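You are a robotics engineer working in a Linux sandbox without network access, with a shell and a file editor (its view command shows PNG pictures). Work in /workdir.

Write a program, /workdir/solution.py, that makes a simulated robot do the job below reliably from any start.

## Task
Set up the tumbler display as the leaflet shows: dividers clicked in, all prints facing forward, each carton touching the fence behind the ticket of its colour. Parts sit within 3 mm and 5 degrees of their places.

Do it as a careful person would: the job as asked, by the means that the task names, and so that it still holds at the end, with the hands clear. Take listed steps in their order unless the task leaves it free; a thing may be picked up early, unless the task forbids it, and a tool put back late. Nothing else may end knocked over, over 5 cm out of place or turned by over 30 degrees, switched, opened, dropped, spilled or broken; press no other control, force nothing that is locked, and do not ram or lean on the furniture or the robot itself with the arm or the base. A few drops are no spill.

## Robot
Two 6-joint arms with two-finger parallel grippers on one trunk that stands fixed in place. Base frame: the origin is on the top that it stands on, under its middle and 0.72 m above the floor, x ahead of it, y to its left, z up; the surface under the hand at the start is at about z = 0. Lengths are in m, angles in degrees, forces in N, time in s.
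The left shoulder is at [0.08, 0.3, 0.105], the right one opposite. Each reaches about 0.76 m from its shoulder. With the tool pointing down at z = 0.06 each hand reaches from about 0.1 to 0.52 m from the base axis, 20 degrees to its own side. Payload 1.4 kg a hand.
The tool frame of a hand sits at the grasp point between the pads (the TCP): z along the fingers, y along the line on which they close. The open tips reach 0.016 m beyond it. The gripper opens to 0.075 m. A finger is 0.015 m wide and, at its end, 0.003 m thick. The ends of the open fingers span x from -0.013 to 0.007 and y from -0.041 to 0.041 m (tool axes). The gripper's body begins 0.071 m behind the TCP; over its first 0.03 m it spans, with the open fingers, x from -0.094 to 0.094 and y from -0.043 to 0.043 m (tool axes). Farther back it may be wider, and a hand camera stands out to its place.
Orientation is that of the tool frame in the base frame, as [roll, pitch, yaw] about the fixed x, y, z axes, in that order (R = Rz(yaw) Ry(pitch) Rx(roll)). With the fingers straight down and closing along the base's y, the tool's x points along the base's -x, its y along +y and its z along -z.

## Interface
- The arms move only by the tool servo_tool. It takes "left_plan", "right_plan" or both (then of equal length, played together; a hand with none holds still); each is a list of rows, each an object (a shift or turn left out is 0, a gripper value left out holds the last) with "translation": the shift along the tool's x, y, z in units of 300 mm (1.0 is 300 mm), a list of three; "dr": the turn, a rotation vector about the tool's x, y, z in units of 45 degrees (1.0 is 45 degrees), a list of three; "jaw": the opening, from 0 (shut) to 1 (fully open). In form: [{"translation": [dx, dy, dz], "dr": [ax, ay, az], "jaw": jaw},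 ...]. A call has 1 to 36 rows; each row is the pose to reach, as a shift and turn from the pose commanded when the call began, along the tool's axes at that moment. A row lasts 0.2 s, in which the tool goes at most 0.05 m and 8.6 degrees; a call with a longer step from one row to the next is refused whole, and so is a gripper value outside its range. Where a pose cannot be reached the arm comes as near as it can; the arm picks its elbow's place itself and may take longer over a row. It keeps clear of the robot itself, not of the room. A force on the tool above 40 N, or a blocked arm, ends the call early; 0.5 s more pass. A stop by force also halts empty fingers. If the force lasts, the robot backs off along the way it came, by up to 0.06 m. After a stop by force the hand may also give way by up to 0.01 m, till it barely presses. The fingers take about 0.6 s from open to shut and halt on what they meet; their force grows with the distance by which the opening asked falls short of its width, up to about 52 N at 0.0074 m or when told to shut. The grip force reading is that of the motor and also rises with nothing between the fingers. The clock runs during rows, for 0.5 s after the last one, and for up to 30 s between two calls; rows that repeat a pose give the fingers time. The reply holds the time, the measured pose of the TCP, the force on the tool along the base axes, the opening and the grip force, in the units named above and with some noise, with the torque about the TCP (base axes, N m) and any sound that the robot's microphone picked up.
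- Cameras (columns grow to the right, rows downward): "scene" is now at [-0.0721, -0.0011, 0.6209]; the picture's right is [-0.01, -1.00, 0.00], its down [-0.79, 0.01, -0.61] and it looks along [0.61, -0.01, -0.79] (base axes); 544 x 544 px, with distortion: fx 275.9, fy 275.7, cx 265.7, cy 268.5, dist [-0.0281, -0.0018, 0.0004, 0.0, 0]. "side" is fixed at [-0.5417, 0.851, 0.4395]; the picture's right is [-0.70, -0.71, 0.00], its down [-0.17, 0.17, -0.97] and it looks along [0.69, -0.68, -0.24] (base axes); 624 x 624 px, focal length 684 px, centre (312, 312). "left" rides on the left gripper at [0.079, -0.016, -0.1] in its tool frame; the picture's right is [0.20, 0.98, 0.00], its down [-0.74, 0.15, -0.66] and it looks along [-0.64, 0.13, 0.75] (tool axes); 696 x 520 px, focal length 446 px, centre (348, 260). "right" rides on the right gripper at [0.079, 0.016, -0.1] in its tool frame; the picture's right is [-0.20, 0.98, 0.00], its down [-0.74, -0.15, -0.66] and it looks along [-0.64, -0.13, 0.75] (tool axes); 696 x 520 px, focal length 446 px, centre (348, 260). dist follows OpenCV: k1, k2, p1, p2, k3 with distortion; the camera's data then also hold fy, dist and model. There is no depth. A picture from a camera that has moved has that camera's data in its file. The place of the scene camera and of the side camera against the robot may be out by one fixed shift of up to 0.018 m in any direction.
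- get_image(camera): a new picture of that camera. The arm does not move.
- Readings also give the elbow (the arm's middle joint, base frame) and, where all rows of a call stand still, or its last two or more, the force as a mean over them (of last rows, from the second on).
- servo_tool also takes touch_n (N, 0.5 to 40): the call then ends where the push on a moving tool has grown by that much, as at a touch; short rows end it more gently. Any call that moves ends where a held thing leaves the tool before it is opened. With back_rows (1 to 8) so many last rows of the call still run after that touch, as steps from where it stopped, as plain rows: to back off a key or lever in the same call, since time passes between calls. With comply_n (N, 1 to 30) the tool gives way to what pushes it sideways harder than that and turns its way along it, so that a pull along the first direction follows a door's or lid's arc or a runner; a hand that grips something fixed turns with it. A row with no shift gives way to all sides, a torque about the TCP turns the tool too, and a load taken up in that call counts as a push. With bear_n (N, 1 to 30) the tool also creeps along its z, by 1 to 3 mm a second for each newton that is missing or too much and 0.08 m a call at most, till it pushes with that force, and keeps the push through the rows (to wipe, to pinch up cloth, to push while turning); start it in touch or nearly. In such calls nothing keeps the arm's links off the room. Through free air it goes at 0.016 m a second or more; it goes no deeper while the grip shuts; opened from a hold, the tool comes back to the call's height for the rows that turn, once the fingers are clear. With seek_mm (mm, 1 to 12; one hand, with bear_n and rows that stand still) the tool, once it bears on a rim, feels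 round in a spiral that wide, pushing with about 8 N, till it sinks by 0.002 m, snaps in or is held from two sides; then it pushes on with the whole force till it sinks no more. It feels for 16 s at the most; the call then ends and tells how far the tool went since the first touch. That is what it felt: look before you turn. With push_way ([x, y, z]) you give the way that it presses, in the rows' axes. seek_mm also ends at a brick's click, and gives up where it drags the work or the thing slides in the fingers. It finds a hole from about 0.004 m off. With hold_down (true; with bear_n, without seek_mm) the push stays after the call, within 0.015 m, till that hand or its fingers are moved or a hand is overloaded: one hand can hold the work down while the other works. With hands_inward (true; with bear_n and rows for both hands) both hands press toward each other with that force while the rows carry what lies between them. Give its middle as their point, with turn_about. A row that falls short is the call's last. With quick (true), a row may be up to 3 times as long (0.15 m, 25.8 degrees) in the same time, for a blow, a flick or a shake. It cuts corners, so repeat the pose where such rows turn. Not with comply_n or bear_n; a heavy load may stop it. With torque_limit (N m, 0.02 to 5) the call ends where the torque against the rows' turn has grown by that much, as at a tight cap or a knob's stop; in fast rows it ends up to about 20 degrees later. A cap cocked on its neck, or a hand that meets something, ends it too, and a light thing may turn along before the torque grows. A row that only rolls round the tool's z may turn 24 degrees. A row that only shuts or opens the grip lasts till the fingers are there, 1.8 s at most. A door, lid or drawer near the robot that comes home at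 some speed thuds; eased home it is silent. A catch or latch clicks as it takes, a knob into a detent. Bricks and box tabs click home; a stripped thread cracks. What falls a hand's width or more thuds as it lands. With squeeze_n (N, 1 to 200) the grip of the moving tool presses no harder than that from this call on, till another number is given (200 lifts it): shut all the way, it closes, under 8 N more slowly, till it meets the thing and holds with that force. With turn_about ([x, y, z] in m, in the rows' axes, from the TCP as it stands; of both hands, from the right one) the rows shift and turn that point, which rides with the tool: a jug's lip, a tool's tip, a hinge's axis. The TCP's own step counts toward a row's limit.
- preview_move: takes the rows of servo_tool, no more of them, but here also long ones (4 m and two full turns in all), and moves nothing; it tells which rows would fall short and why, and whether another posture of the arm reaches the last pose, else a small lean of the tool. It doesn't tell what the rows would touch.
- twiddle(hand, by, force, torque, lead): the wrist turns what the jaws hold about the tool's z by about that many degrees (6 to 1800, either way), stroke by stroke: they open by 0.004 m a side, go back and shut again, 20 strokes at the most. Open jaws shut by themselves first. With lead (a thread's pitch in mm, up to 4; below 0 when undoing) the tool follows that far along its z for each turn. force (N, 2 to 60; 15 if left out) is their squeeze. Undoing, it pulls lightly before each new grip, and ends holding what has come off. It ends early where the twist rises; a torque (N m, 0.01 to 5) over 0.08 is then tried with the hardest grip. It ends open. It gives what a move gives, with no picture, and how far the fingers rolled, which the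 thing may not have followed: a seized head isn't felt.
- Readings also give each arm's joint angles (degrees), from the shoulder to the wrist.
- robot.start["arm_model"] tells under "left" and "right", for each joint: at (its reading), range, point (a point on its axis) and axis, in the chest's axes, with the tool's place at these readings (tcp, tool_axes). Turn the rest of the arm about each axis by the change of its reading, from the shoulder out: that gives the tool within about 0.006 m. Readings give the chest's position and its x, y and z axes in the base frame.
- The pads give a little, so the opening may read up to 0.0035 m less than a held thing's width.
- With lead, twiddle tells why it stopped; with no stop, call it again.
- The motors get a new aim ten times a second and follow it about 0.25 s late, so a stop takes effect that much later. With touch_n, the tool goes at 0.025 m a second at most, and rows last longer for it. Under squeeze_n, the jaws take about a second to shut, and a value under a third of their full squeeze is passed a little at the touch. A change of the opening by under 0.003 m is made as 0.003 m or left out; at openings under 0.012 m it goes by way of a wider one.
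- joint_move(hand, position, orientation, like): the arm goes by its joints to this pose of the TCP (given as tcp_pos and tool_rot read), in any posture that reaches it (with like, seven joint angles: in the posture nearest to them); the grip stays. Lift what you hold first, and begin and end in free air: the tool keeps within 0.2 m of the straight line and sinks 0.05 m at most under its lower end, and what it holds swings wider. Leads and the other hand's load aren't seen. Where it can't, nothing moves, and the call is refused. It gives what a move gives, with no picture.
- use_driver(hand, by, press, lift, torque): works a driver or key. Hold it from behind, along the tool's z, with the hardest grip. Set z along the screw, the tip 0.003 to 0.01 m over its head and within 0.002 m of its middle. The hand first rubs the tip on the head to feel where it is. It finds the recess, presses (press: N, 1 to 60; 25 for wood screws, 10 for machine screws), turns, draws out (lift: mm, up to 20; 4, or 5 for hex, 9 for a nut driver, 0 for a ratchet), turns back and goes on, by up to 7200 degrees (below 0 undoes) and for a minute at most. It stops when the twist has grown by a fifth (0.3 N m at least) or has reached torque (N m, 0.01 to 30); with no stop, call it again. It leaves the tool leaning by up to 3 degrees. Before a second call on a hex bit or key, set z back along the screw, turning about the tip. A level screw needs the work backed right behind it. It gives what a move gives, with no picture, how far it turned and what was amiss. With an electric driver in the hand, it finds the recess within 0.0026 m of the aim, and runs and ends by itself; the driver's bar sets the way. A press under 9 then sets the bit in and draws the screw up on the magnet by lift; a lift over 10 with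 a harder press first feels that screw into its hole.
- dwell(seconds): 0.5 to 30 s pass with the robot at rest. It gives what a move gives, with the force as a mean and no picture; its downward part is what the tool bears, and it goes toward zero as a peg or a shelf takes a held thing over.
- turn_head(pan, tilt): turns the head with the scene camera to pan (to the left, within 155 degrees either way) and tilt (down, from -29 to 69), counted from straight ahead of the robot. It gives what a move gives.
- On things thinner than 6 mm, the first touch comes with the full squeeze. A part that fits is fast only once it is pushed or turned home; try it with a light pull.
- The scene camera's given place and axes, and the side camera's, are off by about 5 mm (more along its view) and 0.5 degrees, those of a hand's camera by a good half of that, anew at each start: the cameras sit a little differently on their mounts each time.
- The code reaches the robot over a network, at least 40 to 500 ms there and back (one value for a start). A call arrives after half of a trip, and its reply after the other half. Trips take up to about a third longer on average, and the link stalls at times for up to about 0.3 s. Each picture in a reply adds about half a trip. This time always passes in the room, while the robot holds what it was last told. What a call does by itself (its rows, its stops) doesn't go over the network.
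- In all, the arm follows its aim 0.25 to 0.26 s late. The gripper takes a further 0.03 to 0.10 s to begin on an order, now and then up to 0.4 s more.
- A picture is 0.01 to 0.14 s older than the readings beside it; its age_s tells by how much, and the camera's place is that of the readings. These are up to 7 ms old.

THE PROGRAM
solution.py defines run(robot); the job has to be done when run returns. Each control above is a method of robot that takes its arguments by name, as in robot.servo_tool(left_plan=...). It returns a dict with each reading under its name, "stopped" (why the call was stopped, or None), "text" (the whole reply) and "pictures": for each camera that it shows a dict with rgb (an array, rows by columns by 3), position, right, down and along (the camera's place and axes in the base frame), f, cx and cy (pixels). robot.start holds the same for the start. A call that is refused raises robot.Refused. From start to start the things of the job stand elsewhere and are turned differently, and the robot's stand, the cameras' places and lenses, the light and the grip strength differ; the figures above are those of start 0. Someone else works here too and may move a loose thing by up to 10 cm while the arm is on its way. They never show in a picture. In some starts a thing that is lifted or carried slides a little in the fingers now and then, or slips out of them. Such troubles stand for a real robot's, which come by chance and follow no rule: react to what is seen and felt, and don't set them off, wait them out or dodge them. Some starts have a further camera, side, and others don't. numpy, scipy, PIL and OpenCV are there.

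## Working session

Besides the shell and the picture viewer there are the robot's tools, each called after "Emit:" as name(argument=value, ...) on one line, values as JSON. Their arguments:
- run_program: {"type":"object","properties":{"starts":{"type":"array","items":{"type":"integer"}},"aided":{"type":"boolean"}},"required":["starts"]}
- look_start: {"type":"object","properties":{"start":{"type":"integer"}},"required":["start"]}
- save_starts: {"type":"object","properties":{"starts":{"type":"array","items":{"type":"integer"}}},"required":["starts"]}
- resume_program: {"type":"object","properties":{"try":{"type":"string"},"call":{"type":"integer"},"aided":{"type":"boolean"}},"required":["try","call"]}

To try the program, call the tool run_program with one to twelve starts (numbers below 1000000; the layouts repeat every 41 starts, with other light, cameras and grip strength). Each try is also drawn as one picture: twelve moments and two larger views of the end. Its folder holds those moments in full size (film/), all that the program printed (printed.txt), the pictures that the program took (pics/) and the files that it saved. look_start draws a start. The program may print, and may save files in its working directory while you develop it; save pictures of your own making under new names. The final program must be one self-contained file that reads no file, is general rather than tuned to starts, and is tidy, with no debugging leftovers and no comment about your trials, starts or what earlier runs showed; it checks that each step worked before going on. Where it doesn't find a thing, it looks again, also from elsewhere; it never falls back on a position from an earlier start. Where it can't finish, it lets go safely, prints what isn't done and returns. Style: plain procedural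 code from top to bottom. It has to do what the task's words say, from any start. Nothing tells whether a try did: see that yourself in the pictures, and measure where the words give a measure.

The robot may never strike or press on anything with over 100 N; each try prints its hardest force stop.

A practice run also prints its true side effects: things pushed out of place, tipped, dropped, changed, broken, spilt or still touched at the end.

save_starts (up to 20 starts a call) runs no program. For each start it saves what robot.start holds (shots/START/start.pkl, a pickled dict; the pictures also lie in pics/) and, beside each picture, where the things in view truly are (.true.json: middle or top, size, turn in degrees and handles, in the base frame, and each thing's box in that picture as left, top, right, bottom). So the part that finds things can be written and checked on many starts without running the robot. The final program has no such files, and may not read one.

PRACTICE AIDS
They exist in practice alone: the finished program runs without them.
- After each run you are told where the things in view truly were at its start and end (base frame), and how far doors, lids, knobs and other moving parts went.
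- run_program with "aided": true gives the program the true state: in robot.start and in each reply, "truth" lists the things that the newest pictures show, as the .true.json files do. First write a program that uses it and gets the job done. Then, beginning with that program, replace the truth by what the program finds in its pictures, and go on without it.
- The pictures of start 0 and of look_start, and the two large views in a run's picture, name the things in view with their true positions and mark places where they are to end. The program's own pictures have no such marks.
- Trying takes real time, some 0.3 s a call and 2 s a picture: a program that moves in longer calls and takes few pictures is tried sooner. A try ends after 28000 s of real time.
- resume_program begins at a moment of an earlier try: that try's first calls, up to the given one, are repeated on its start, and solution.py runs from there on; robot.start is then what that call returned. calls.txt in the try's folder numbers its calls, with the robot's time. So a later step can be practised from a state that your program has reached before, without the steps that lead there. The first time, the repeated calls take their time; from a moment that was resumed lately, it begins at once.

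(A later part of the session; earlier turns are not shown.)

```bash
cd /workdir; cp solution.py solution_run074.py; cp -r src src_bak23; cat dev/chk.py; cat dev/front.py | head -30
```

```text
# stdin: one line a start: "label; kind x y z yaw; ..." (mm), the deck first
import sys,numpy as np
for line in sys.stdin:
    if not line.strip(): continue
    label,*items=[x.split() for x in line.strip().split(';')]
    _,*d=items[0]; X,Y,_,W=map(float,d); P=[(k,np.array(list(map(float,v)))) for k,*v in items[1:]]
    def errs(w):
        c,s=np.cos(np.radians(w)),np.sin(np.radians(w)); out=[]
        for k,(x,y,z,yaw) in P:
            x,y=c*(x-X)+s*(y-Y),-s*(x-X)+c*(y-Y)
            near=lambda xs:min(xs,key=lambda a:abs(a-x))
            G={'h':(0,72,102),'f':(0,-52,25),'d':(near((-99,-33,33,99)),8,36),'c':(near((-66,0,66)),-22.5,81),'y':(-66,-75,26),'p':(0,-75,26),'b':(66,-75,26)}[k]
            per=180 if k in 'fd' else 360
            out.append((x-G[0],y-G[1],z-G[2],(yaw-W+per/2)%per-per/2))
        return np.array(out)
    ds=[i for i,(k,_) in enumerate(P) if k in 'dytpb']
    w=min(W+np.linspace(-.5,.5,11),key=lambda w:(errs(w)[ds,:2]**2).sum()); E=errs(w)
    print(label[0],len(P),'parts; worst %.1f mm %.0f deg |'%(np.linalg.norm(E[:,:3],axis=1).max(),np.abs(E[:,3]).max()),' '.join('%s(%.1f,%.1f,%.0f)'%(k,*e[:3]) for (k,_),e in zip(P,E) if np.linalg.norm(e[:3])>1.4))
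# usage: front.py RUN:x,y,yaw ...  shows the late hand picture that sees the display's front best
import sys,cv2,numpy as np,glob,json,os
ims=[]
for a in sys.argv[1:]:
    R,p=a.split(':'); x,y,w=map(float,p.split(',')); w=np.radians(w); n=np.array([np.sin(w),-np.cos(w),0]); c=np.array([x,y,70])/1e3+0.05*n
    fs=sorted(glob.glob(f'/workdir/runs/{R}/pics/*.json'),key=lambda s:int(os.path.basename(s).split('_')[0]))[-45:]
    best=[]
    for fn in fs:
        d=json.load(open(fn)); v=c-d['position']; r=np.linalg.norm(v); v/=r
        best.append((min(-v@n,.75)+3*min(0,v@d['along']-.95)-abs(r-.3)*1.0,fn,d,v))
    s,fn,d,v=max(best,key=lambda b:b[0]); i=cv2.imread(fn[:-4]+'png')
    if 'scene' in fn:
        u=np.array([v@d['right'],v@d['down']])/(v@d['along'])*276+270; u=u.astype(int); i=i[max(0,u[1]-70):u[1]+60,max(0,u[0]-87):u[0]+87]
    i=cv2.resize(i,(696,520),interpolation=cv2.INTER_CUBIC); cv2.putText(i,R[-4:]+' '+os.path.basename(fn)[:-5],(5,510),0,1,(0,255,255),2); ims.append(i)
c=min(3,len(ims))
while len(ims)%c: ims.append(ims[0]*0)
im=np.vstack([np.hstack(ims[i:i+c]) for i in range(0,len(ims),c)])
if im.shape[1]>1600: im=cv2.resize(im,None,fx=1600/im.shape[1],fy=1600/im.shape[1],interpolation=cv2.INTER_AREA)
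cv2.imwrite('/workdir/pics/a.png',im)
```

Emit:
run_program(starts=[3036,3037,3038,3039,3041])

```text
start 3036: the program ran to its end; ended at 1948 s after 1222 calls; force stops 0; side effects: none; picture: runs/074_start3036/film.png
truly, at the start (base frame, m): display deck middle [0.265, -0.278, 0.019], turned 15.0 degrees; front fence middle [0.388, 0.0, 0.023], turned -90.0 degrees; header board middle [0.434, 0.0, 0.1], turned -90.0 degrees; little tumbler carton middle [0.432, -0.626, 0.063], turned 94.0 degrees; yellow price ticket middle [0.22, -0.58, 0.024], turned -90.0 degrees; little tumbler carton middle [0.308, -0.586, 0.063], turned 119.0 degrees; pink price ticket middle [0.22, -0.642, 0.024], turned -90.0 degrees; little tumbler carton middle [0.301, -0.452, 0.063], turned 121.0 degrees; blue price ticket middle [0.22, -0.518, 0.024], turned -90.0 degrees; lane divider middle [0.26, 0.03, 0.034], turned -90.0 degrees; lane divider middle [0.26, -0.01, 0.034], turned -90.0 degrees; lane divider middle [0.26, -0.05, 0.034], turned -90.0 degrees; lane divider middle [0.26, -0.09, 0.034], turned -90.0 degrees; leaflet middle [0.573, -0.355, 0.133], turned -82.0 degrees; tumbler shipping case middle [0.65, 0.21, 0.068], turned -87.0 degrees
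truly, at the end (base frame, m): display deck middle [0.345, -0.387, 0.019], turned -80.0 degrees; front fence middle [0.293, -0.395, 0.025], turned 100.0 degrees; header board middle [0.413, -0.374, 0.102], turned -80.0 degrees; little tumbler carton middle [0.311, -0.325, 0.081], turned -80.0 degrees; yellow price ticket middle [0.259, -0.334, 0.026], turned -80.0 degrees; little tumbler carton middle [0.322, -0.388, 0.081], turned -80.0 degrees; pink price ticket middle [0.271, -0.399, 0.026], turned -80.0 degrees; little tumbler carton middle [0.334, -0.458, 0.081], turned -80.0 degrees; blue price ticket middle [0.281, -0.464, 0.026], turned -80.0 degrees; lane divider middle [0.369, -0.483, 0.036], turned -80.0 degrees; lane divider middle [0.358, -0.418, 0.036], turned -80.0 degrees; lane divider middle [0.347, -0.353, 0.036], turned -80.0 degrees; lane divider middle [0.336, -0.288, 0.036], turned -80.0 degrees
Trouble: the blue carton does not sit right
The display is set up.

start 3037: the program ran to its end; ended at 1820 s after 1173 calls; force stops 0; side effects: none; picture: runs/074_start3037/film.png
truly, at the start (base frame, m): display deck middle [0.311, -0.156, 0.019], turned -84.0 degrees; front fence middle [0.338, 0.15, 0.023], turned -90.0 degrees; header board middle [0.384, 0.15, 0.1], turned -90.0 degrees; little tumbler carton middle [0.415, -0.436, 0.063], turned 83.0 degrees; yellow price ticket middle [0.17, -0.43, 0.024], turned -90.0 degrees; little tumbler carton middle [0.282, -0.507, 0.063], turned 37.0 degrees; pink price ticket middle [0.17, -0.492, 0.024], turned -90.0 degrees; little tumbler carton middle [0.321, -0.35, 0.063], turned 23.0 degrees; blue price ticket middle [0.17, -0.368, 0.024], turned -90.0 degrees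; lane divider middle [0.21, 0.18, 0.034], turned -90.0 degrees; lane divider middle [0.21, 0.14, 0.034], turned -90.0 degrees; lane divider middle [0.21, 0.1, 0.034], turned -90.0 degrees; lane divider middle [0.21, 0.06, 0.034], turned -90.0 degrees; tumbler shipping case middle [0.6, 0.36, 0.068], turned -87.0 degrees; leaflet middle [0.558, -0.138, 0.133], turned -98.0 degrees
truly, at the end (base frame, m): display deck middle [0.29, -0.144, 0.019], turned 153.0 degrees; front fence middle [0.313, -0.098, 0.025], turned -26.0 degrees; header board middle [0.257, -0.211, 0.102], turned 153.0 degrees; little tumbler carton middle [0.358, -0.153, 0.081], turned 154.0 degrees; yellow price ticket middle [0.383, -0.107, 0.026], turned 153.0 degrees; little tumbler carton middle [0.3, -0.124, 0.081], turned 154.0 degrees; pink price ticket middle [0.324, -0.077, 0.026], turned 153.0 degrees; little tumbler carton middle [0.241, -0.095, 0.081], turned 154.0 degrees; blue price ticket middle [0.264, -0.047, 0.026], turned 153.0 degrees; lane divider middle [0.198, -0.107, 0.036], turned 154.0 degrees; lane divider middle [0.375, -0.196, 0.036], turned 153.0 degrees; lane divider middle [0.316, -0.166, 0.036], turned 154.0 degrees; lane divider middle [0.257, -0.137, 0.036], turned 154.0 degrees
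The display is set up.

start 3038: the program ran to its end; ended at 2628 s after 1638 calls; force stops 0; side effects: none; picture: runs/074_start3038/film.png
truly, at the start (base frame, m): display deck middle [0.234, -0.127, 0.019], turned 163.0 degrees; front fence middle [0.338, 0.15, 0.023], turned -90.0 degrees; header board middle [0.384, 0.15, 0.1], turned -90.0 degrees; little tumbler carton middle [0.305, -0.434, 0.063], turned 102.0 degrees; yellow price ticket middle [0.17, -0.43, 0.024], turned -90.0 degrees; little tumbler carton middle [0.394, -0.466, 0.063], turned 38.0 degrees; pink price ticket middle [0.17, -0.492, 0.024], turned -90.0 degrees; little tumbler carton middle [0.232, -0.312, 0.063], turned 113.0 degrees; blue price ticket middle [0.17, -0.368, 0.024], turned -90.0 degrees; lane divider middle [0.21, 0.18, 0.034], turned -90.0 degrees; lane divider middle [0.21, 0.14, 0.034], turned -90.0 degrees; lane divider middle [0.21, 0.1, 0.034], turned -90.0 degrees; lane divider middle [0.21, 0.06, 0.034], turned -90.0 degrees; tumbler shipping case middle [0.6, 0.36, 0.068], turned -87.0 degrees; leaflet middle [0.512, -0.128, 0.133], turned -88.0 degrees
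truly, at the end (base frame, m): display deck middle [0.249, -0.169, 0.019], turned 116.0 degrees; front fence middle [0.295, -0.146, 0.025], turned -63.0 degrees; header board middle [0.182, -0.202, 0.102], turned 116.0 degrees; little tumbler carton middle [0.297, -0.216, 0.081], turned 117.0 degrees; yellow price ticket middle [0.345, -0.194, 0.026], turned 116.0 degrees; little tumbler carton middle [0.268, -0.157, 0.081], turned 117.0 degrees; pink price ticket middle [0.316, -0.134, 0.026], turned 116.0 degrees; little tumbler carton middle [0.238, -0.098, 0.081], turned 116.0 degrees; blue price ticket middle [0.287, -0.076, 0.026], turned 116.0 degrees; lane divider middle [0.227, -0.143, 0.036], turned 117.0 degrees; lane divider middle [0.285, -0.261, 0.036], turned 116.0 degrees; lane divider middle [0.256, -0.202, 0.036], turned 117.0 degrees; lane divider middle [0.197, -0.084, 0.036], turned -63.0 degrees
Trouble: the blue carton slipped out of the fingers
Trouble: no hand can stand the blue carton up
Trouble: the arm did not get there
Trouble: the yellow carton does not sit right
Trouble: the pink carton does not sit right
Trouble: the hand met something on its way to the blue carton
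Trouble: the hand met something on its way to the blue carton
The display is set up.

start 3039: the program ran to its end; ended at 1929 s after 1403 calls; force stops 1, the hardest at 40 N; side effects: none; picture: runs/074_start3039/film.png
truly, at the start (base frame, m): display deck middle [0.287, 0.101, 0.019], turned 41.0 degrees; front fence middle [0.438, 0.4, 0.023], turned -90.0 degrees; header board middle [0.484, 0.4, 0.1], turned -90.0 degrees; little tumbler carton middle [0.329, -0.183, 0.063], turned 85.0 degrees; yellow price ticket middle [0.27, -0.18, 0.024], turned -90.0 degrees; little tumbler carton middle [0.377, -0.285, 0.063], turned 32.0 degrees; pink price ticket middle [0.27, -0.242, 0.024], turned -90.0 degrees; little tumbler carton middle [0.447, -0.108, 0.063], turned 124.0 degrees; blue price ticket middle [0.27, -0.118, 0.024], turned -90.0 degrees; lane divider middle [0.31, 0.43, 0.034], turned -90.0 degrees; lane divider middle [0.31, 0.39, 0.034], turned -90.0 degrees; lane divider middle [0.31, 0.35, 0.034], turned -90.0 degrees; lane divider middle [0.31, 0.31, 0.034], turned -90.0 degrees; leaflet middle [0.675, -0.118, 0.133], turned -98.0 degrees
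truly, at the end (base frame, m): display deck middle [0.342, 0.084, 0.019], turned -136.0 degrees; front fence middle [0.305, 0.122, 0.025], turned 44.0 degrees; header board middle [0.389, 0.034, 0.102], turned -136.0 degrees; little tumbler carton middle [0.374, 0.146, 0.081], turned -137.0 degrees; yellow price ticket middle [0.338, 0.185, 0.026], turned -136.0 degrees; little tumbler carton middle [0.325, 0.1, 0.081], turned -137.0 degrees; pink price ticket middle [0.289, 0.139, 0.026], turned -136.0 degrees; little tumbler carton middle [0.277, 0.055, 0.081], turned -137.0 degrees; blue price ticket middle [0.241, 0.094, 0.026], turned -136.0 degrees; lane divider middle [0.419, 0.147, 0.036], turned -137.0 degrees; lane divider middle [0.371, 0.101, 0.036], turned -136.0 degrees; lane divider middle [0.323, 0.056, 0.036], turned -136.0 degrees; lane divider middle [0.275, 0.01, 0.036], turned -136.0 degrees
Trouble: the deck is not where it was
The display is set up.

start 3041: the program ran to its end; ended at 1938 s after 1142 calls; force stops 1, the hardest at 40 N; side effects: none; picture: runs/074_start3041/film.png
truly, at the start (base frame, m): display deck middle [0.242, 0.031, 0.019], turned -158.0 degrees; front fence middle [0.438, 0.3, 0.023], turned -90.0 degrees; header board middle [0.484, 0.3, 0.1], turned -90.0 degrees; little tumbler carton middle [0.397, -0.28, 0.063], turned 149.0 degrees; yellow price ticket middle [0.27, -0.28, 0.024], turned -90.0 degrees; little tumbler carton middle [0.362, -0.413, 0.063], turned 14.0 degrees; pink price ticket middle [0.27, -0.342, 0.024], turned -90.0 degrees; little tumbler carton middle [0.453, -0.105, 0.063], turned -73.0 degrees; blue price ticket middle [0.27, -0.218, 0.024], turned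 -90.0 degrees; lane divider middle [0.31, 0.33, 0.034], turned -90.0 degrees; lane divider middle [0.31, 0.29, 0.034], turned -90.0 degrees; lane divider middle [0.31, 0.25, 0.034], turned -90.0 degrees; lane divider middle [0.31, 0.21, 0.034], turned -90.0 degrees; leaflet middle [0.638, -0.2, 0.133], turned -86.0 degrees
truly, at the end (base frame, m): display deck middle [0.287, -0.006, 0.019], turned -148.0 degrees; front fence middle [0.26, 0.038, 0.025], turned -148.0 degrees; header board middle [0.324, -0.067, 0.102], turned -148.0 degrees; little tumbler carton middle [0.331, 0.047, 0.081], turned -148.0 degrees; yellow price ticket middle [0.304, 0.092, 0.026], turned -148.0 degrees; little tumbler carton middle [0.274, 0.013, 0.081], turned -148.0 degrees; pink price ticket middle [0.247, 0.058, 0.026], turned -148.0 degrees; little tumbler carton middle [0.218, -0.022, 0.081], turned -148.0 degrees; blue price ticket middle [0.191, 0.023, 0.026], turned -148.0 degrees; lane divider middle [0.207, -0.065, 0.036], turned -148.0 degrees; lane divider middle [0.263, -0.031, 0.036], turned -148.0 degrees; lane divider middle [0.319, 0.004, 0.036], turned -148.0 degrees; lane divider middle [0.375, 0.039, 0.036], turned -148.0 degrees
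The display is set up.
```

```bash
cd /workdir; cmp solution.py solution_run074.py; ls runs | tail -6; python3 dev/chk.py <<'E'
3036; D 345 -387 19 -80; f 293 -395 25 100; h 413 -374 102 -80; c 311 -325 81 -80; y 259 -334 26 -80; c 322 -388 81 -80; p 271 -399 26 -80; c 334 -458 81 -80; b 281 -464 26 -80; d 369 -483 36 -80; d 358 -418 36 -80; d 347 -353 36 -80; d 336 -288 36 -80
3037; D 290 -144 19 153; f 313 -98 25 -26; h 257 -211 102 153; c 358 -153 81 154; y 383 -107 26 153; c 300 -124 81 154; p 324 -77 26 153; c 241 -95 81 154; b 264 -47 26 153; d 198 -107 36 154; d 375 -196 36 153; d 316 -166 36 154; d 257 -137 36 154
3038; D 249 -169 19 116; f 295 -146 25 -63; h 182 -202 102 116; c 297 -216 81 117; y 345 -194 26 116; c 268 -157 81 117; p 316 -134 26 116; c 238 -98 81 116; b 287 -76 26 116; d 227 -143 36 117; d 285 -261 36 116; d 256 -202 36 117; d 197 -84 36 -63
3039; D 342 84 19 -136; f 305 122 25 44; h 389 34 102 -136; c 374 146 81 -137; y 338 185 26 -136; c 325 100 81 -137; p 289 139 26 -136; c 277 55 81 -137; b 241 94 26 -136; d 419 147 36 -137; d 371 101 36 -136; d 323 56 36 -136; d 275 10 36 -136
3041; D 287 -6 19 -148; f 260 38 25 -148; h 324 -67 102 -148; c 331 47 81 -148; y 304 92 26 -148; c 274 13 81 -148; p 247 58 26 -148; c 218 -22 81 -148; b 191 23 26 -148; d 207 -65 36 -148; d 263 -31 36 -148; d 319 4 36 -148; d 375 39 36 -148
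E
python3 dev/front.py 074_start3036:345,-387,-80 074_start3037:290,-144,153 074_start3038:249,-169,116 074_start3039:342,84,-136 074_start3041:287,-6,-148
```

```text
073_start3032
074_start3036
074_start3037
074_start3038
074_start3039
074_start3041
3036 12 parts; worst 3.2 mm 0 deg | h(-1.6,-2.8,0) c(-2.8,-0.3,0) c(2.2,-0.1,0)
3037 12 parts; worst 2.8 mm 1 deg | h(-0.6,2.7,0)
3038 12 parts; worst 2.7 mm 1 deg | h(0.4,2.7,0) c(2.5,0.5,0) c(2.3,0.1,0) p(1.4,-0.6,0) c(2.4,0.7,0)
3039 12 parts; worst 3.4 mm 1 deg | h(0.3,-3.4,0) c(1.3,-0.8,0) p(0.6,-1.4,0) c(1.1,-1.2,0) b(0.4,-1.8,0)
3041 12 parts; worst 1.2 mm 0 deg | 
```

View /workdir/pics/a.png

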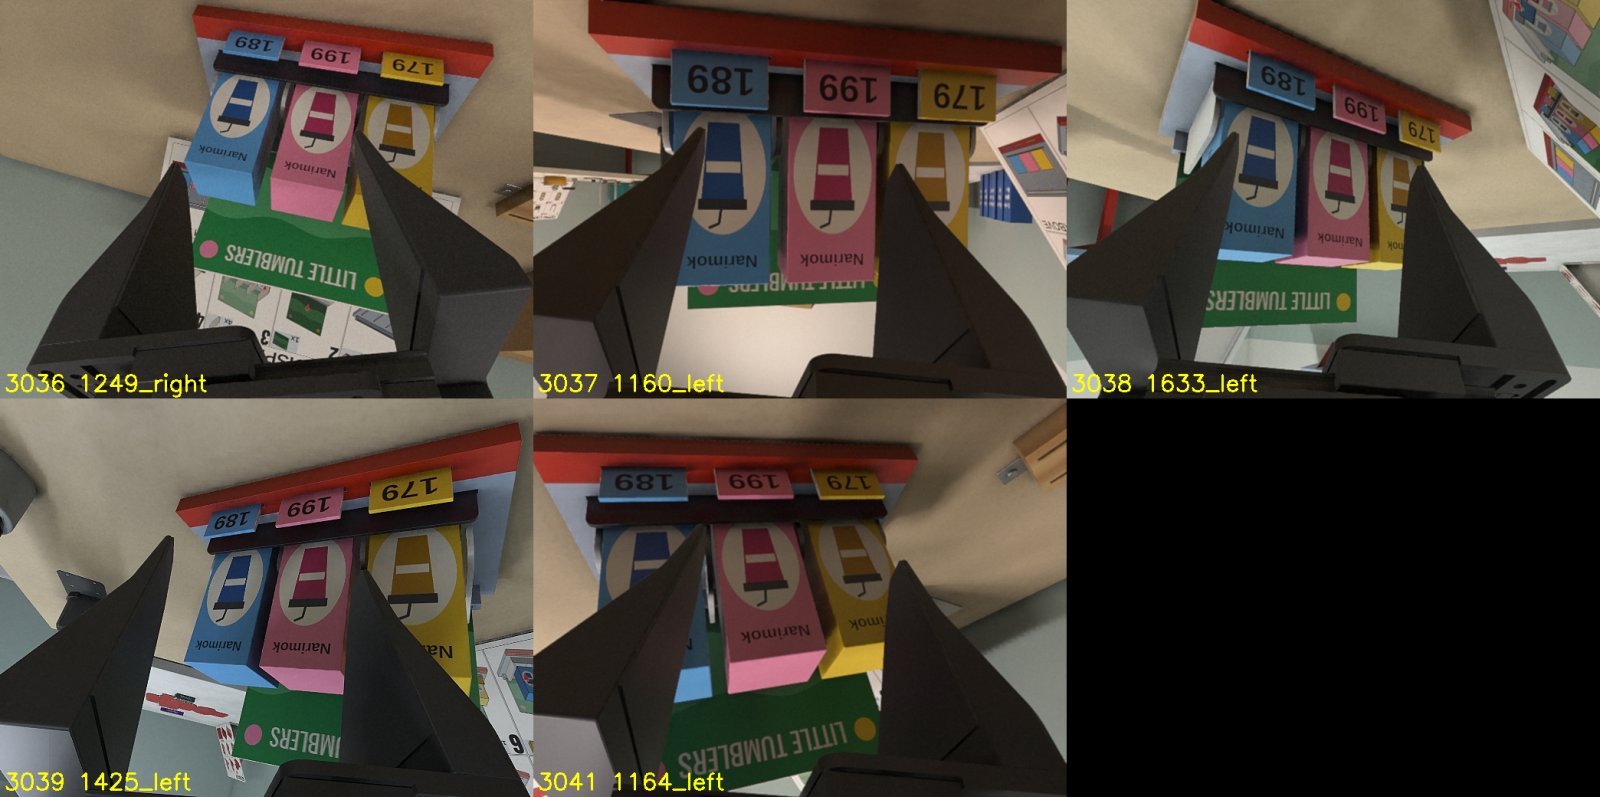

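```bash
cd /workdir; ls -l --time-style=full-iso runs/074_*/film.png | cut -c30-; sed -i 's/>1.4))$/>float(sys.argv[1] if sys.argv[1:] else 1.4)))/' dev/chk.py; python3 dev/chk.py -1 <<'E'
3036; D 345 -387 19 -80; f 293 -395 25 100; h 413 -374 102 -80; c 311 -325 81 -80; y 259 -334 26 -80; c 322 -388 81 -80; p 271 -399 26 -80; c 334 -458 81 -80; b 281 -464 26 -80; d 369 -483 36 -80; d 358 -418 36 -80; d 347 -353 36 -80; d 336 -288 36 -80
3039; D 342 84 19 -136; f 305 122 25 44; h 389 34 102 -136; c 374 146 81 -137; y 338 185 26 -136; c 325 100 81 -137; p 289 139 26 -136; c 277 55 81 -137; b 241 94 26 -136; d 419 147 36 -137; d 371 101 36 -136; d 323 56 36 -136; d 275 10 36 -136
E
sed -n 40,93p src/b_shapes.py; cat src/i_cartons.py
```

```text
30 1970-01-01 00:00:00.000000000 +0000 runs/074_start3036/film.png
19 1970-01-01 00:00:00.000000000 +0000 runs/074_start3037/film.png
80 1970-01-01 00:00:00.000000000 +0000 runs/074_start3038/film.png
72 1970-01-01 00:00:00.000000000 +0000 runs/074_start3039/film.png
12 1970-01-01 00:00:00.000000000 +0000 runs/074_start3041/film.png
3036 12 parts; worst 3.2 mm 0 deg | f(-0.7,-0.6,0) h(-1.6,-2.8,0) c(-0.8,-0.8,0) y(-0.5,-1.1,0) c(-2.8,-0.3,0) p(-0.4,0.0,0) c(2.2,-0.1,0) b(-0.6,-0.8,0) d(-0.4,-0.2,0) d(-0.3,-0.3,0) d(-0.2,-0.4,0) d(-0.1,-0.5,0)
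3039 12 parts; worst 3.4 mm 1 deg | f(0.7,-1.0,0) h(0.3,-3.4,0) c(0.1,-0.4,0) y(-0.6,-1.0,0) c(1.3,-0.8,0) p(0.6,-1.4,0) c(1.1,-1.2,0) b(0.4,-1.8,0) d(-0.2,-0.7,0) d(0.3,-0.4,0) d(0.1,-0.8,0) d(0.5,-0.4,0)
             for a in np.arange(4) * 30 * DEG]
    half.append((0, height))
    lines = [(a, b) for a, b in zip(half, half[1:]) if a != b]
    edges = [((k * a[0], y, a[1]), (k * b[0], y, b[1]))
             for a, b in lines for k in (-1, 1) for y in (-thick / 2, thick / 2)]
    corners = {half[1], half[3], half[-2]} - ({half[-2]} if radius else set())
    edges += [((k * x, -thick / 2, z), (k * x, thick / 2, z)) for x, z in corners for k in (-1, 1)]
    blocks = [((min(foot, length - 2 * radius), thick, height), (0, 0, 0)),
              ((length, thick, height - low - radius), (0, 0, low))]
    return shape(edges, blocks[:2 if radius else 1], 2 + length / 100)


def joined(parts):
    """One shape for several, each at its pose."""
    return {'points': np.vstack([carry(T, part['points']) for part, T in parts]),
            'ways': np.vstack([part['ways'] @ T[:3, :3].T for part, T in parts]),
            'dark': np.concatenate([part['dark'] for part, _ in parts])}


def block(size, at=(0, 0, 0)):
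    return shape(box_edges(size, at), [(size, at)], 3)


SHAPES = {
    'deck': shape(box_edges(SIZE['deck']) + box_edges((224, 12, 20), (0, 72, 18)) + [((-125, -64, 18), (125, -64, 18))],
                  [(SIZE['deck'], (0, 0, 0)), RIDGE], 5, sum((ring(*slot) for slot in DECK_SLOTS), [])),
    'header': plate(SIZE['header']),
    'divider': plate(SIZE['divider'], 11.5, (80, 10)),
    'fence': plate(SIZE['fence'], 5),
    'ticket': plate(SIZE['ticket']),
    'carton': block(SIZE['carton']),
    'header rack': block((227, 71, 21), (0, -22.5, 0)),
    'divider rack': block((100, 150, 15.5)),
    'ticket rack': block((192, 26, 15)),
    'leaflet stand': shape([((-210, 0, 0), (210, 0, 0))], []),
    'leaflet': block((420, 3, 306)),
    'spot': shape(ring(0, 0, 200, 200, 20) + ring(0, 0, 70, 70, 20), []),
}

# Room to stay out of: the brackets at the racks' ends, the wall, and what may stand behind the header and the leaflet.
KEEP_OUT = {'header rack': [((271, 24, 11), (0, -22.5, 0)), ((700, 400, 150), (-100, 320, 0)),
                            ((3000, 400, 1500), (0, 540, 0))],
            'divider rack': [((24, 194, 11), (0, 0, 0))], 'ticket rack': [((236, 22, 11), (0, 0, 0))],
            'leaflet': [((420, 250, 306), (0, 125, 0))]}
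LEAFLET_LEAN = turn(0, -30 * DEG)
# A thing that has fallen on its back, against the point under its middle.
LYING = {kind: shift(0, -height / 2 * MM, thick / 2 * MM) @ turn(0, -90 * DEG)
         for kind, (_, thick, height) in SIZE.items()}
# The parts that stand in each rack, with the places of their slots.
RACKS = {'header rack': {'header': shift(z=0.005), 'fence': shift(0, -0.046, 0.005)},
         'divider rack': {f'divider {k + 1}': shift(0, 0.04 * k - 0.06, 0.006) for k in range(4)},
         'ticket rack': {f'ticket {k + 1}': shift(0.062 * (k - 1), 0, 0.005) for k in range(3)},
         'leaflet stand': {'leaflet': LEAFLET_LEAN}}


# ---------------------------------------------------------------- the cartons


def free_places(name):
    """Poses for a carton on the bare table, clear of all else."""
    places = place(RANDOM.uniform(0.15, 0.48, 3000), RANDOM.uniform(-0.6, 0.6, 3000),
                   RANDOM.uniform(-np.pi, np.pi, 3000))
    places = places[gap(carry(places, spots([0], [0], (10, 120))), 0.04, obstacles(name)[1:]) > 0.035]
    view, round_it = take_view('scene'), carry(places, spots((-55, 0, 55), (-55, 0, 55), [1]))
    seen = visible(view, round_it.reshape(-1, 3)).reshape(-1, 9)
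    bare = pixel(painted(view, ['table', 'wood']), project(view, carry(inv(pose_of(view['camera'])), round_it)))
    return places[(seen & ~bare).sum(1) < 2][:250]


def free_spot(name, goal):
    """A pose on the table to which a hand can bring a carton: one from which a hand can take it on to its goal,
    or without a goal, one that is out of the deck's way. Also gives the score of the worse of those grasps."""
    places = free_places(name)
    first = grasp_scores(name, pose_of(name)[None], places).max((0, 2))
    second = first if goal is None else np.maximum(grasp_scores(name, places, goal[None]).max((0, 2)), -3)
    far = norm(places[:, :2, 3] - pose_of('deck')[:2, 3], axis=1)
    k = (first + second + (8 * np.minimum(far, 0.45) if goal is None else -far)).argmax()
    return places[k], min(first[k], second[k])


def on_a_side(name, places):
    """Poses for a part that lies at these places, on one side or another."""
    return places @ LYING[kind_of(name)] @ turn(2, np.arange(len(places)) * (90 if name in CARTONS else 180) * DEG)


def look_at_held(hand, name):
    """Looks how a part sits in the fingers, ever more widely. Tells by how much it has swung there."""
    before = THINGS[name]['at']
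    for sizes in (IN_HAND, SWUNG, SWUNG):
        slid(name, sizes)
        if look([hand, 'scene'], name):
            break
    return norm(twist(inv(before) @ THINGS[name]['at'])[3:])


def set_down(hand, name, spot):
    """Puts a held carton on a spot of the table."""
    travel(hand, reach(hand, shift(z=0.04) @ spot @ inv(THINGS[name]['at'])))
    if look_at_held(hand, name) > 12 * DEG:
        raise Trouble(f'the {name} has swung in the fingers')
    if glide(hand, [shift(z=z) @ spot @ inv(THINGS[name]['at']) for z in (0.03, 0.004, -0.004)], 0.004):
        raise Trouble(f'the hand met something with the {name}')
    DEV.say('  set', f(inv(spot) @ pose_of(name)), ARMS[hand]['force'])  #D
    glide(hand, [pose_of(hand)])
    set_thing(name, None, shift(*(pose_of(name) - spot)[:2, 3]) @ spot, (4, 4, 0.1, 0, 0, 3))
    let_go(hand, HANDLING['carton']['loose'])
    if not look([hand, 'scene'], name):
        lose(name)


def move_carton(name, spot):
    _, hand, grasp, _ = best_grasp(name, spot[None])
    DEV.say('TURN', name, hand, f(spot))  #D
    park(other(hand))
    take(hand, name, grasp)
    set_down(hand, name, spot)


def make_room(name, within, aside):
    """Moves the nearest carton that can be moved away from a thing, but for those set aside before.
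    Tells whether there was one."""
    far = {carton: norm(pose_of(carton)[:2, 3] - pose_of(name)[:2, 3]) for carton in CARTONS}
    for carton in sorted(CARTONS, key=far.get):
        if THINGS[carton]['on'] is None and 0 < far[carton] < within and carton not in aside and not lies(carton):
            spot, score = free_spot(carton, None)
            if score > -1:
                aside.append(carton)
                move_carton(carton, spot)
                return True
    return False


def stand_up(name):
    """Stands a fallen carton on its foot again. Where no grasp does that, it is first turned as it lies."""
    vote, aside = 0, []
    for hand in nearer_first(pose_of(name)[:3, 3]) * 2:
        if abs(vote) < 0.5 and inspect(name, [hand]):
            vote += read_ends(take_view(hand), name)
            DEV.say('  ends', name, vote)  #D
    if not vote:
        lose(name)
    if vote < 0:
        set_thing(name, None, upended(name), ON_TABLE, votes=np.zeros(4))
    for _ in range(5):
        spot, score = free_spot(name, None)
        if score > -0.2:
            return move_carton(name, spot)
        places = free_places(name)
        lying = on_a_side(name, places)
        scores = np.minimum(grasp_scores(name, pose_of(name)[None], lying).max((0, 2)),
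                            grasp_scores(name, lying, places[::-1]).max((0, 2)))
        if score > -1 and (aside or scores.max() < score + 0.2):
            return move_carton(name, spot)
        if scores.max() > -1:
            aside.append(name)
            move_carton(name, lying[scores.argmax()])
        elif not make_room(name, 0.2, aside):
            break
    raise Trouble(f'no hand can stand the {name} up')


def find_lane(hand, name):
    """Brings a held carton over its lane and lowers it between the dividers, one edge first."""
    pose_for = partial(entering, 'carton', 1, 1)
    approach(hand, tool_for(name, pose_for((0.011, 0.008, 0.075), lean=0)), 'place')
    eyes = observe(hand, name)
    measure(eyes, name)
    if THINGS[name]['votes'].argmax():
        raise Trouble(f'the {name} faces the wrong way')
    rim = 0.046
    for x in (-0.003, -0.006, 0, -0.009):
        glide(hand, [tool_for(name, pose_for((x, 0.008, z), lean=0)) for z in (0.062, 0.056)], 0.005)
        measure(eyes, name)
        settle(hand, tool_for(name, pose_for((x, 0.008, rim + 0.006), lean=0)), pose_of('place')[:3, 3] + (0, 0, 0.052))
        put(hand, name, [(pose_for((x, 0.008, rim + z), tilt, 0), (0, 0, 0)) for x, z, tilt in
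                         ((x, 0.006, 1), (x, -0.0045, 1), (0.004, -0.0055, 1), (0.004, -0.007, 0), (0.001, -0.008, 0))])
        level = partial(pose_for, tilt=0, lean=0)
        at, rests = feel(hand, name, 0, level, np.array([0.001, 0.008, rim]), (0, 0, -1), -0.03, 2)
        if not rests:
            glide(hand, [tool_for(name, pose_for((0, 0.008, z), 0)) for z in (0.027, 0.007)], 0.005)
            return eyes
        rim = np.clip(at[2], 0.039, 0.05)
    raise Trouble(f'the {name} does not find its lane')


def push_up(hand, name, x):
    """Feels for the deck under a held carton and then for the fence before it.
    One that is held by its sides would swing in the fingers, so it goes only just as far as the fence."""
    pose_for, at = partial(entering, 'carton', 0, 1, tilt=0), np.array([x, 0.008, 0.007])
    swings = abs(THINGS[name]['at'][1, 0]) > 0.5
    settle(hand, tool_for(name, pose_for(at)), pose_of('place')[:3, 3])
    at[2] = feel(hand, name, 0, pose_for, at, (0, 0, -1), 0.006, 1.4)[0][2] + 0.001
    at[1] = feel(hand, name, 0, pose_for, at, (0, -1, 0), 0.0018 if swings else 0.008, 2)[0][1]
    if swings:
        stages = [(0.001, 1, 0, 0.3), (0.002, 1, 0, 0.7)]
    else:
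        stages = [(0.001, 1, 1, 0.5), (0.002, 0, 0.5, 1), (0.002, 0, 0, 1)]
    stages = [(pose_for(at - (0, 0, z), lean=lean), (0, -force, -down)) for z, lean, force, down in stages]
    put(hand, name, stages, step=0.002)
    DEV.say('  pushed', f(offset(name)))  #D
    DEV.check(name)  #D


def shelve(hand, name):
    """Stands a held carton in the middle of its lane and slides it up to the fence, foot first."""
    eyes, x = observe(hand, name) if in_lane(name) else find_lane(hand, name), 0
    THINGS['fence']['nudges'] = 0
    if measure(eyes, name)[2] > 0.022:
        raise Trouble(f'the {name} does not go down in its lane')
    for _ in range(4):
        push_up(hand, name, x)
        miss = measure(eyes, name)[0]
        if abs(miss) < 0.001:
            break
        x = np.clip(x - 0.5 * miss, -0.0015, 0.0015)
    THINGS[name]['seatings'] = THINGS[name].get('seatings', 0) + 1
    release(hand, name, (1.2, 0.3, 0, 0, 0, 0))
```

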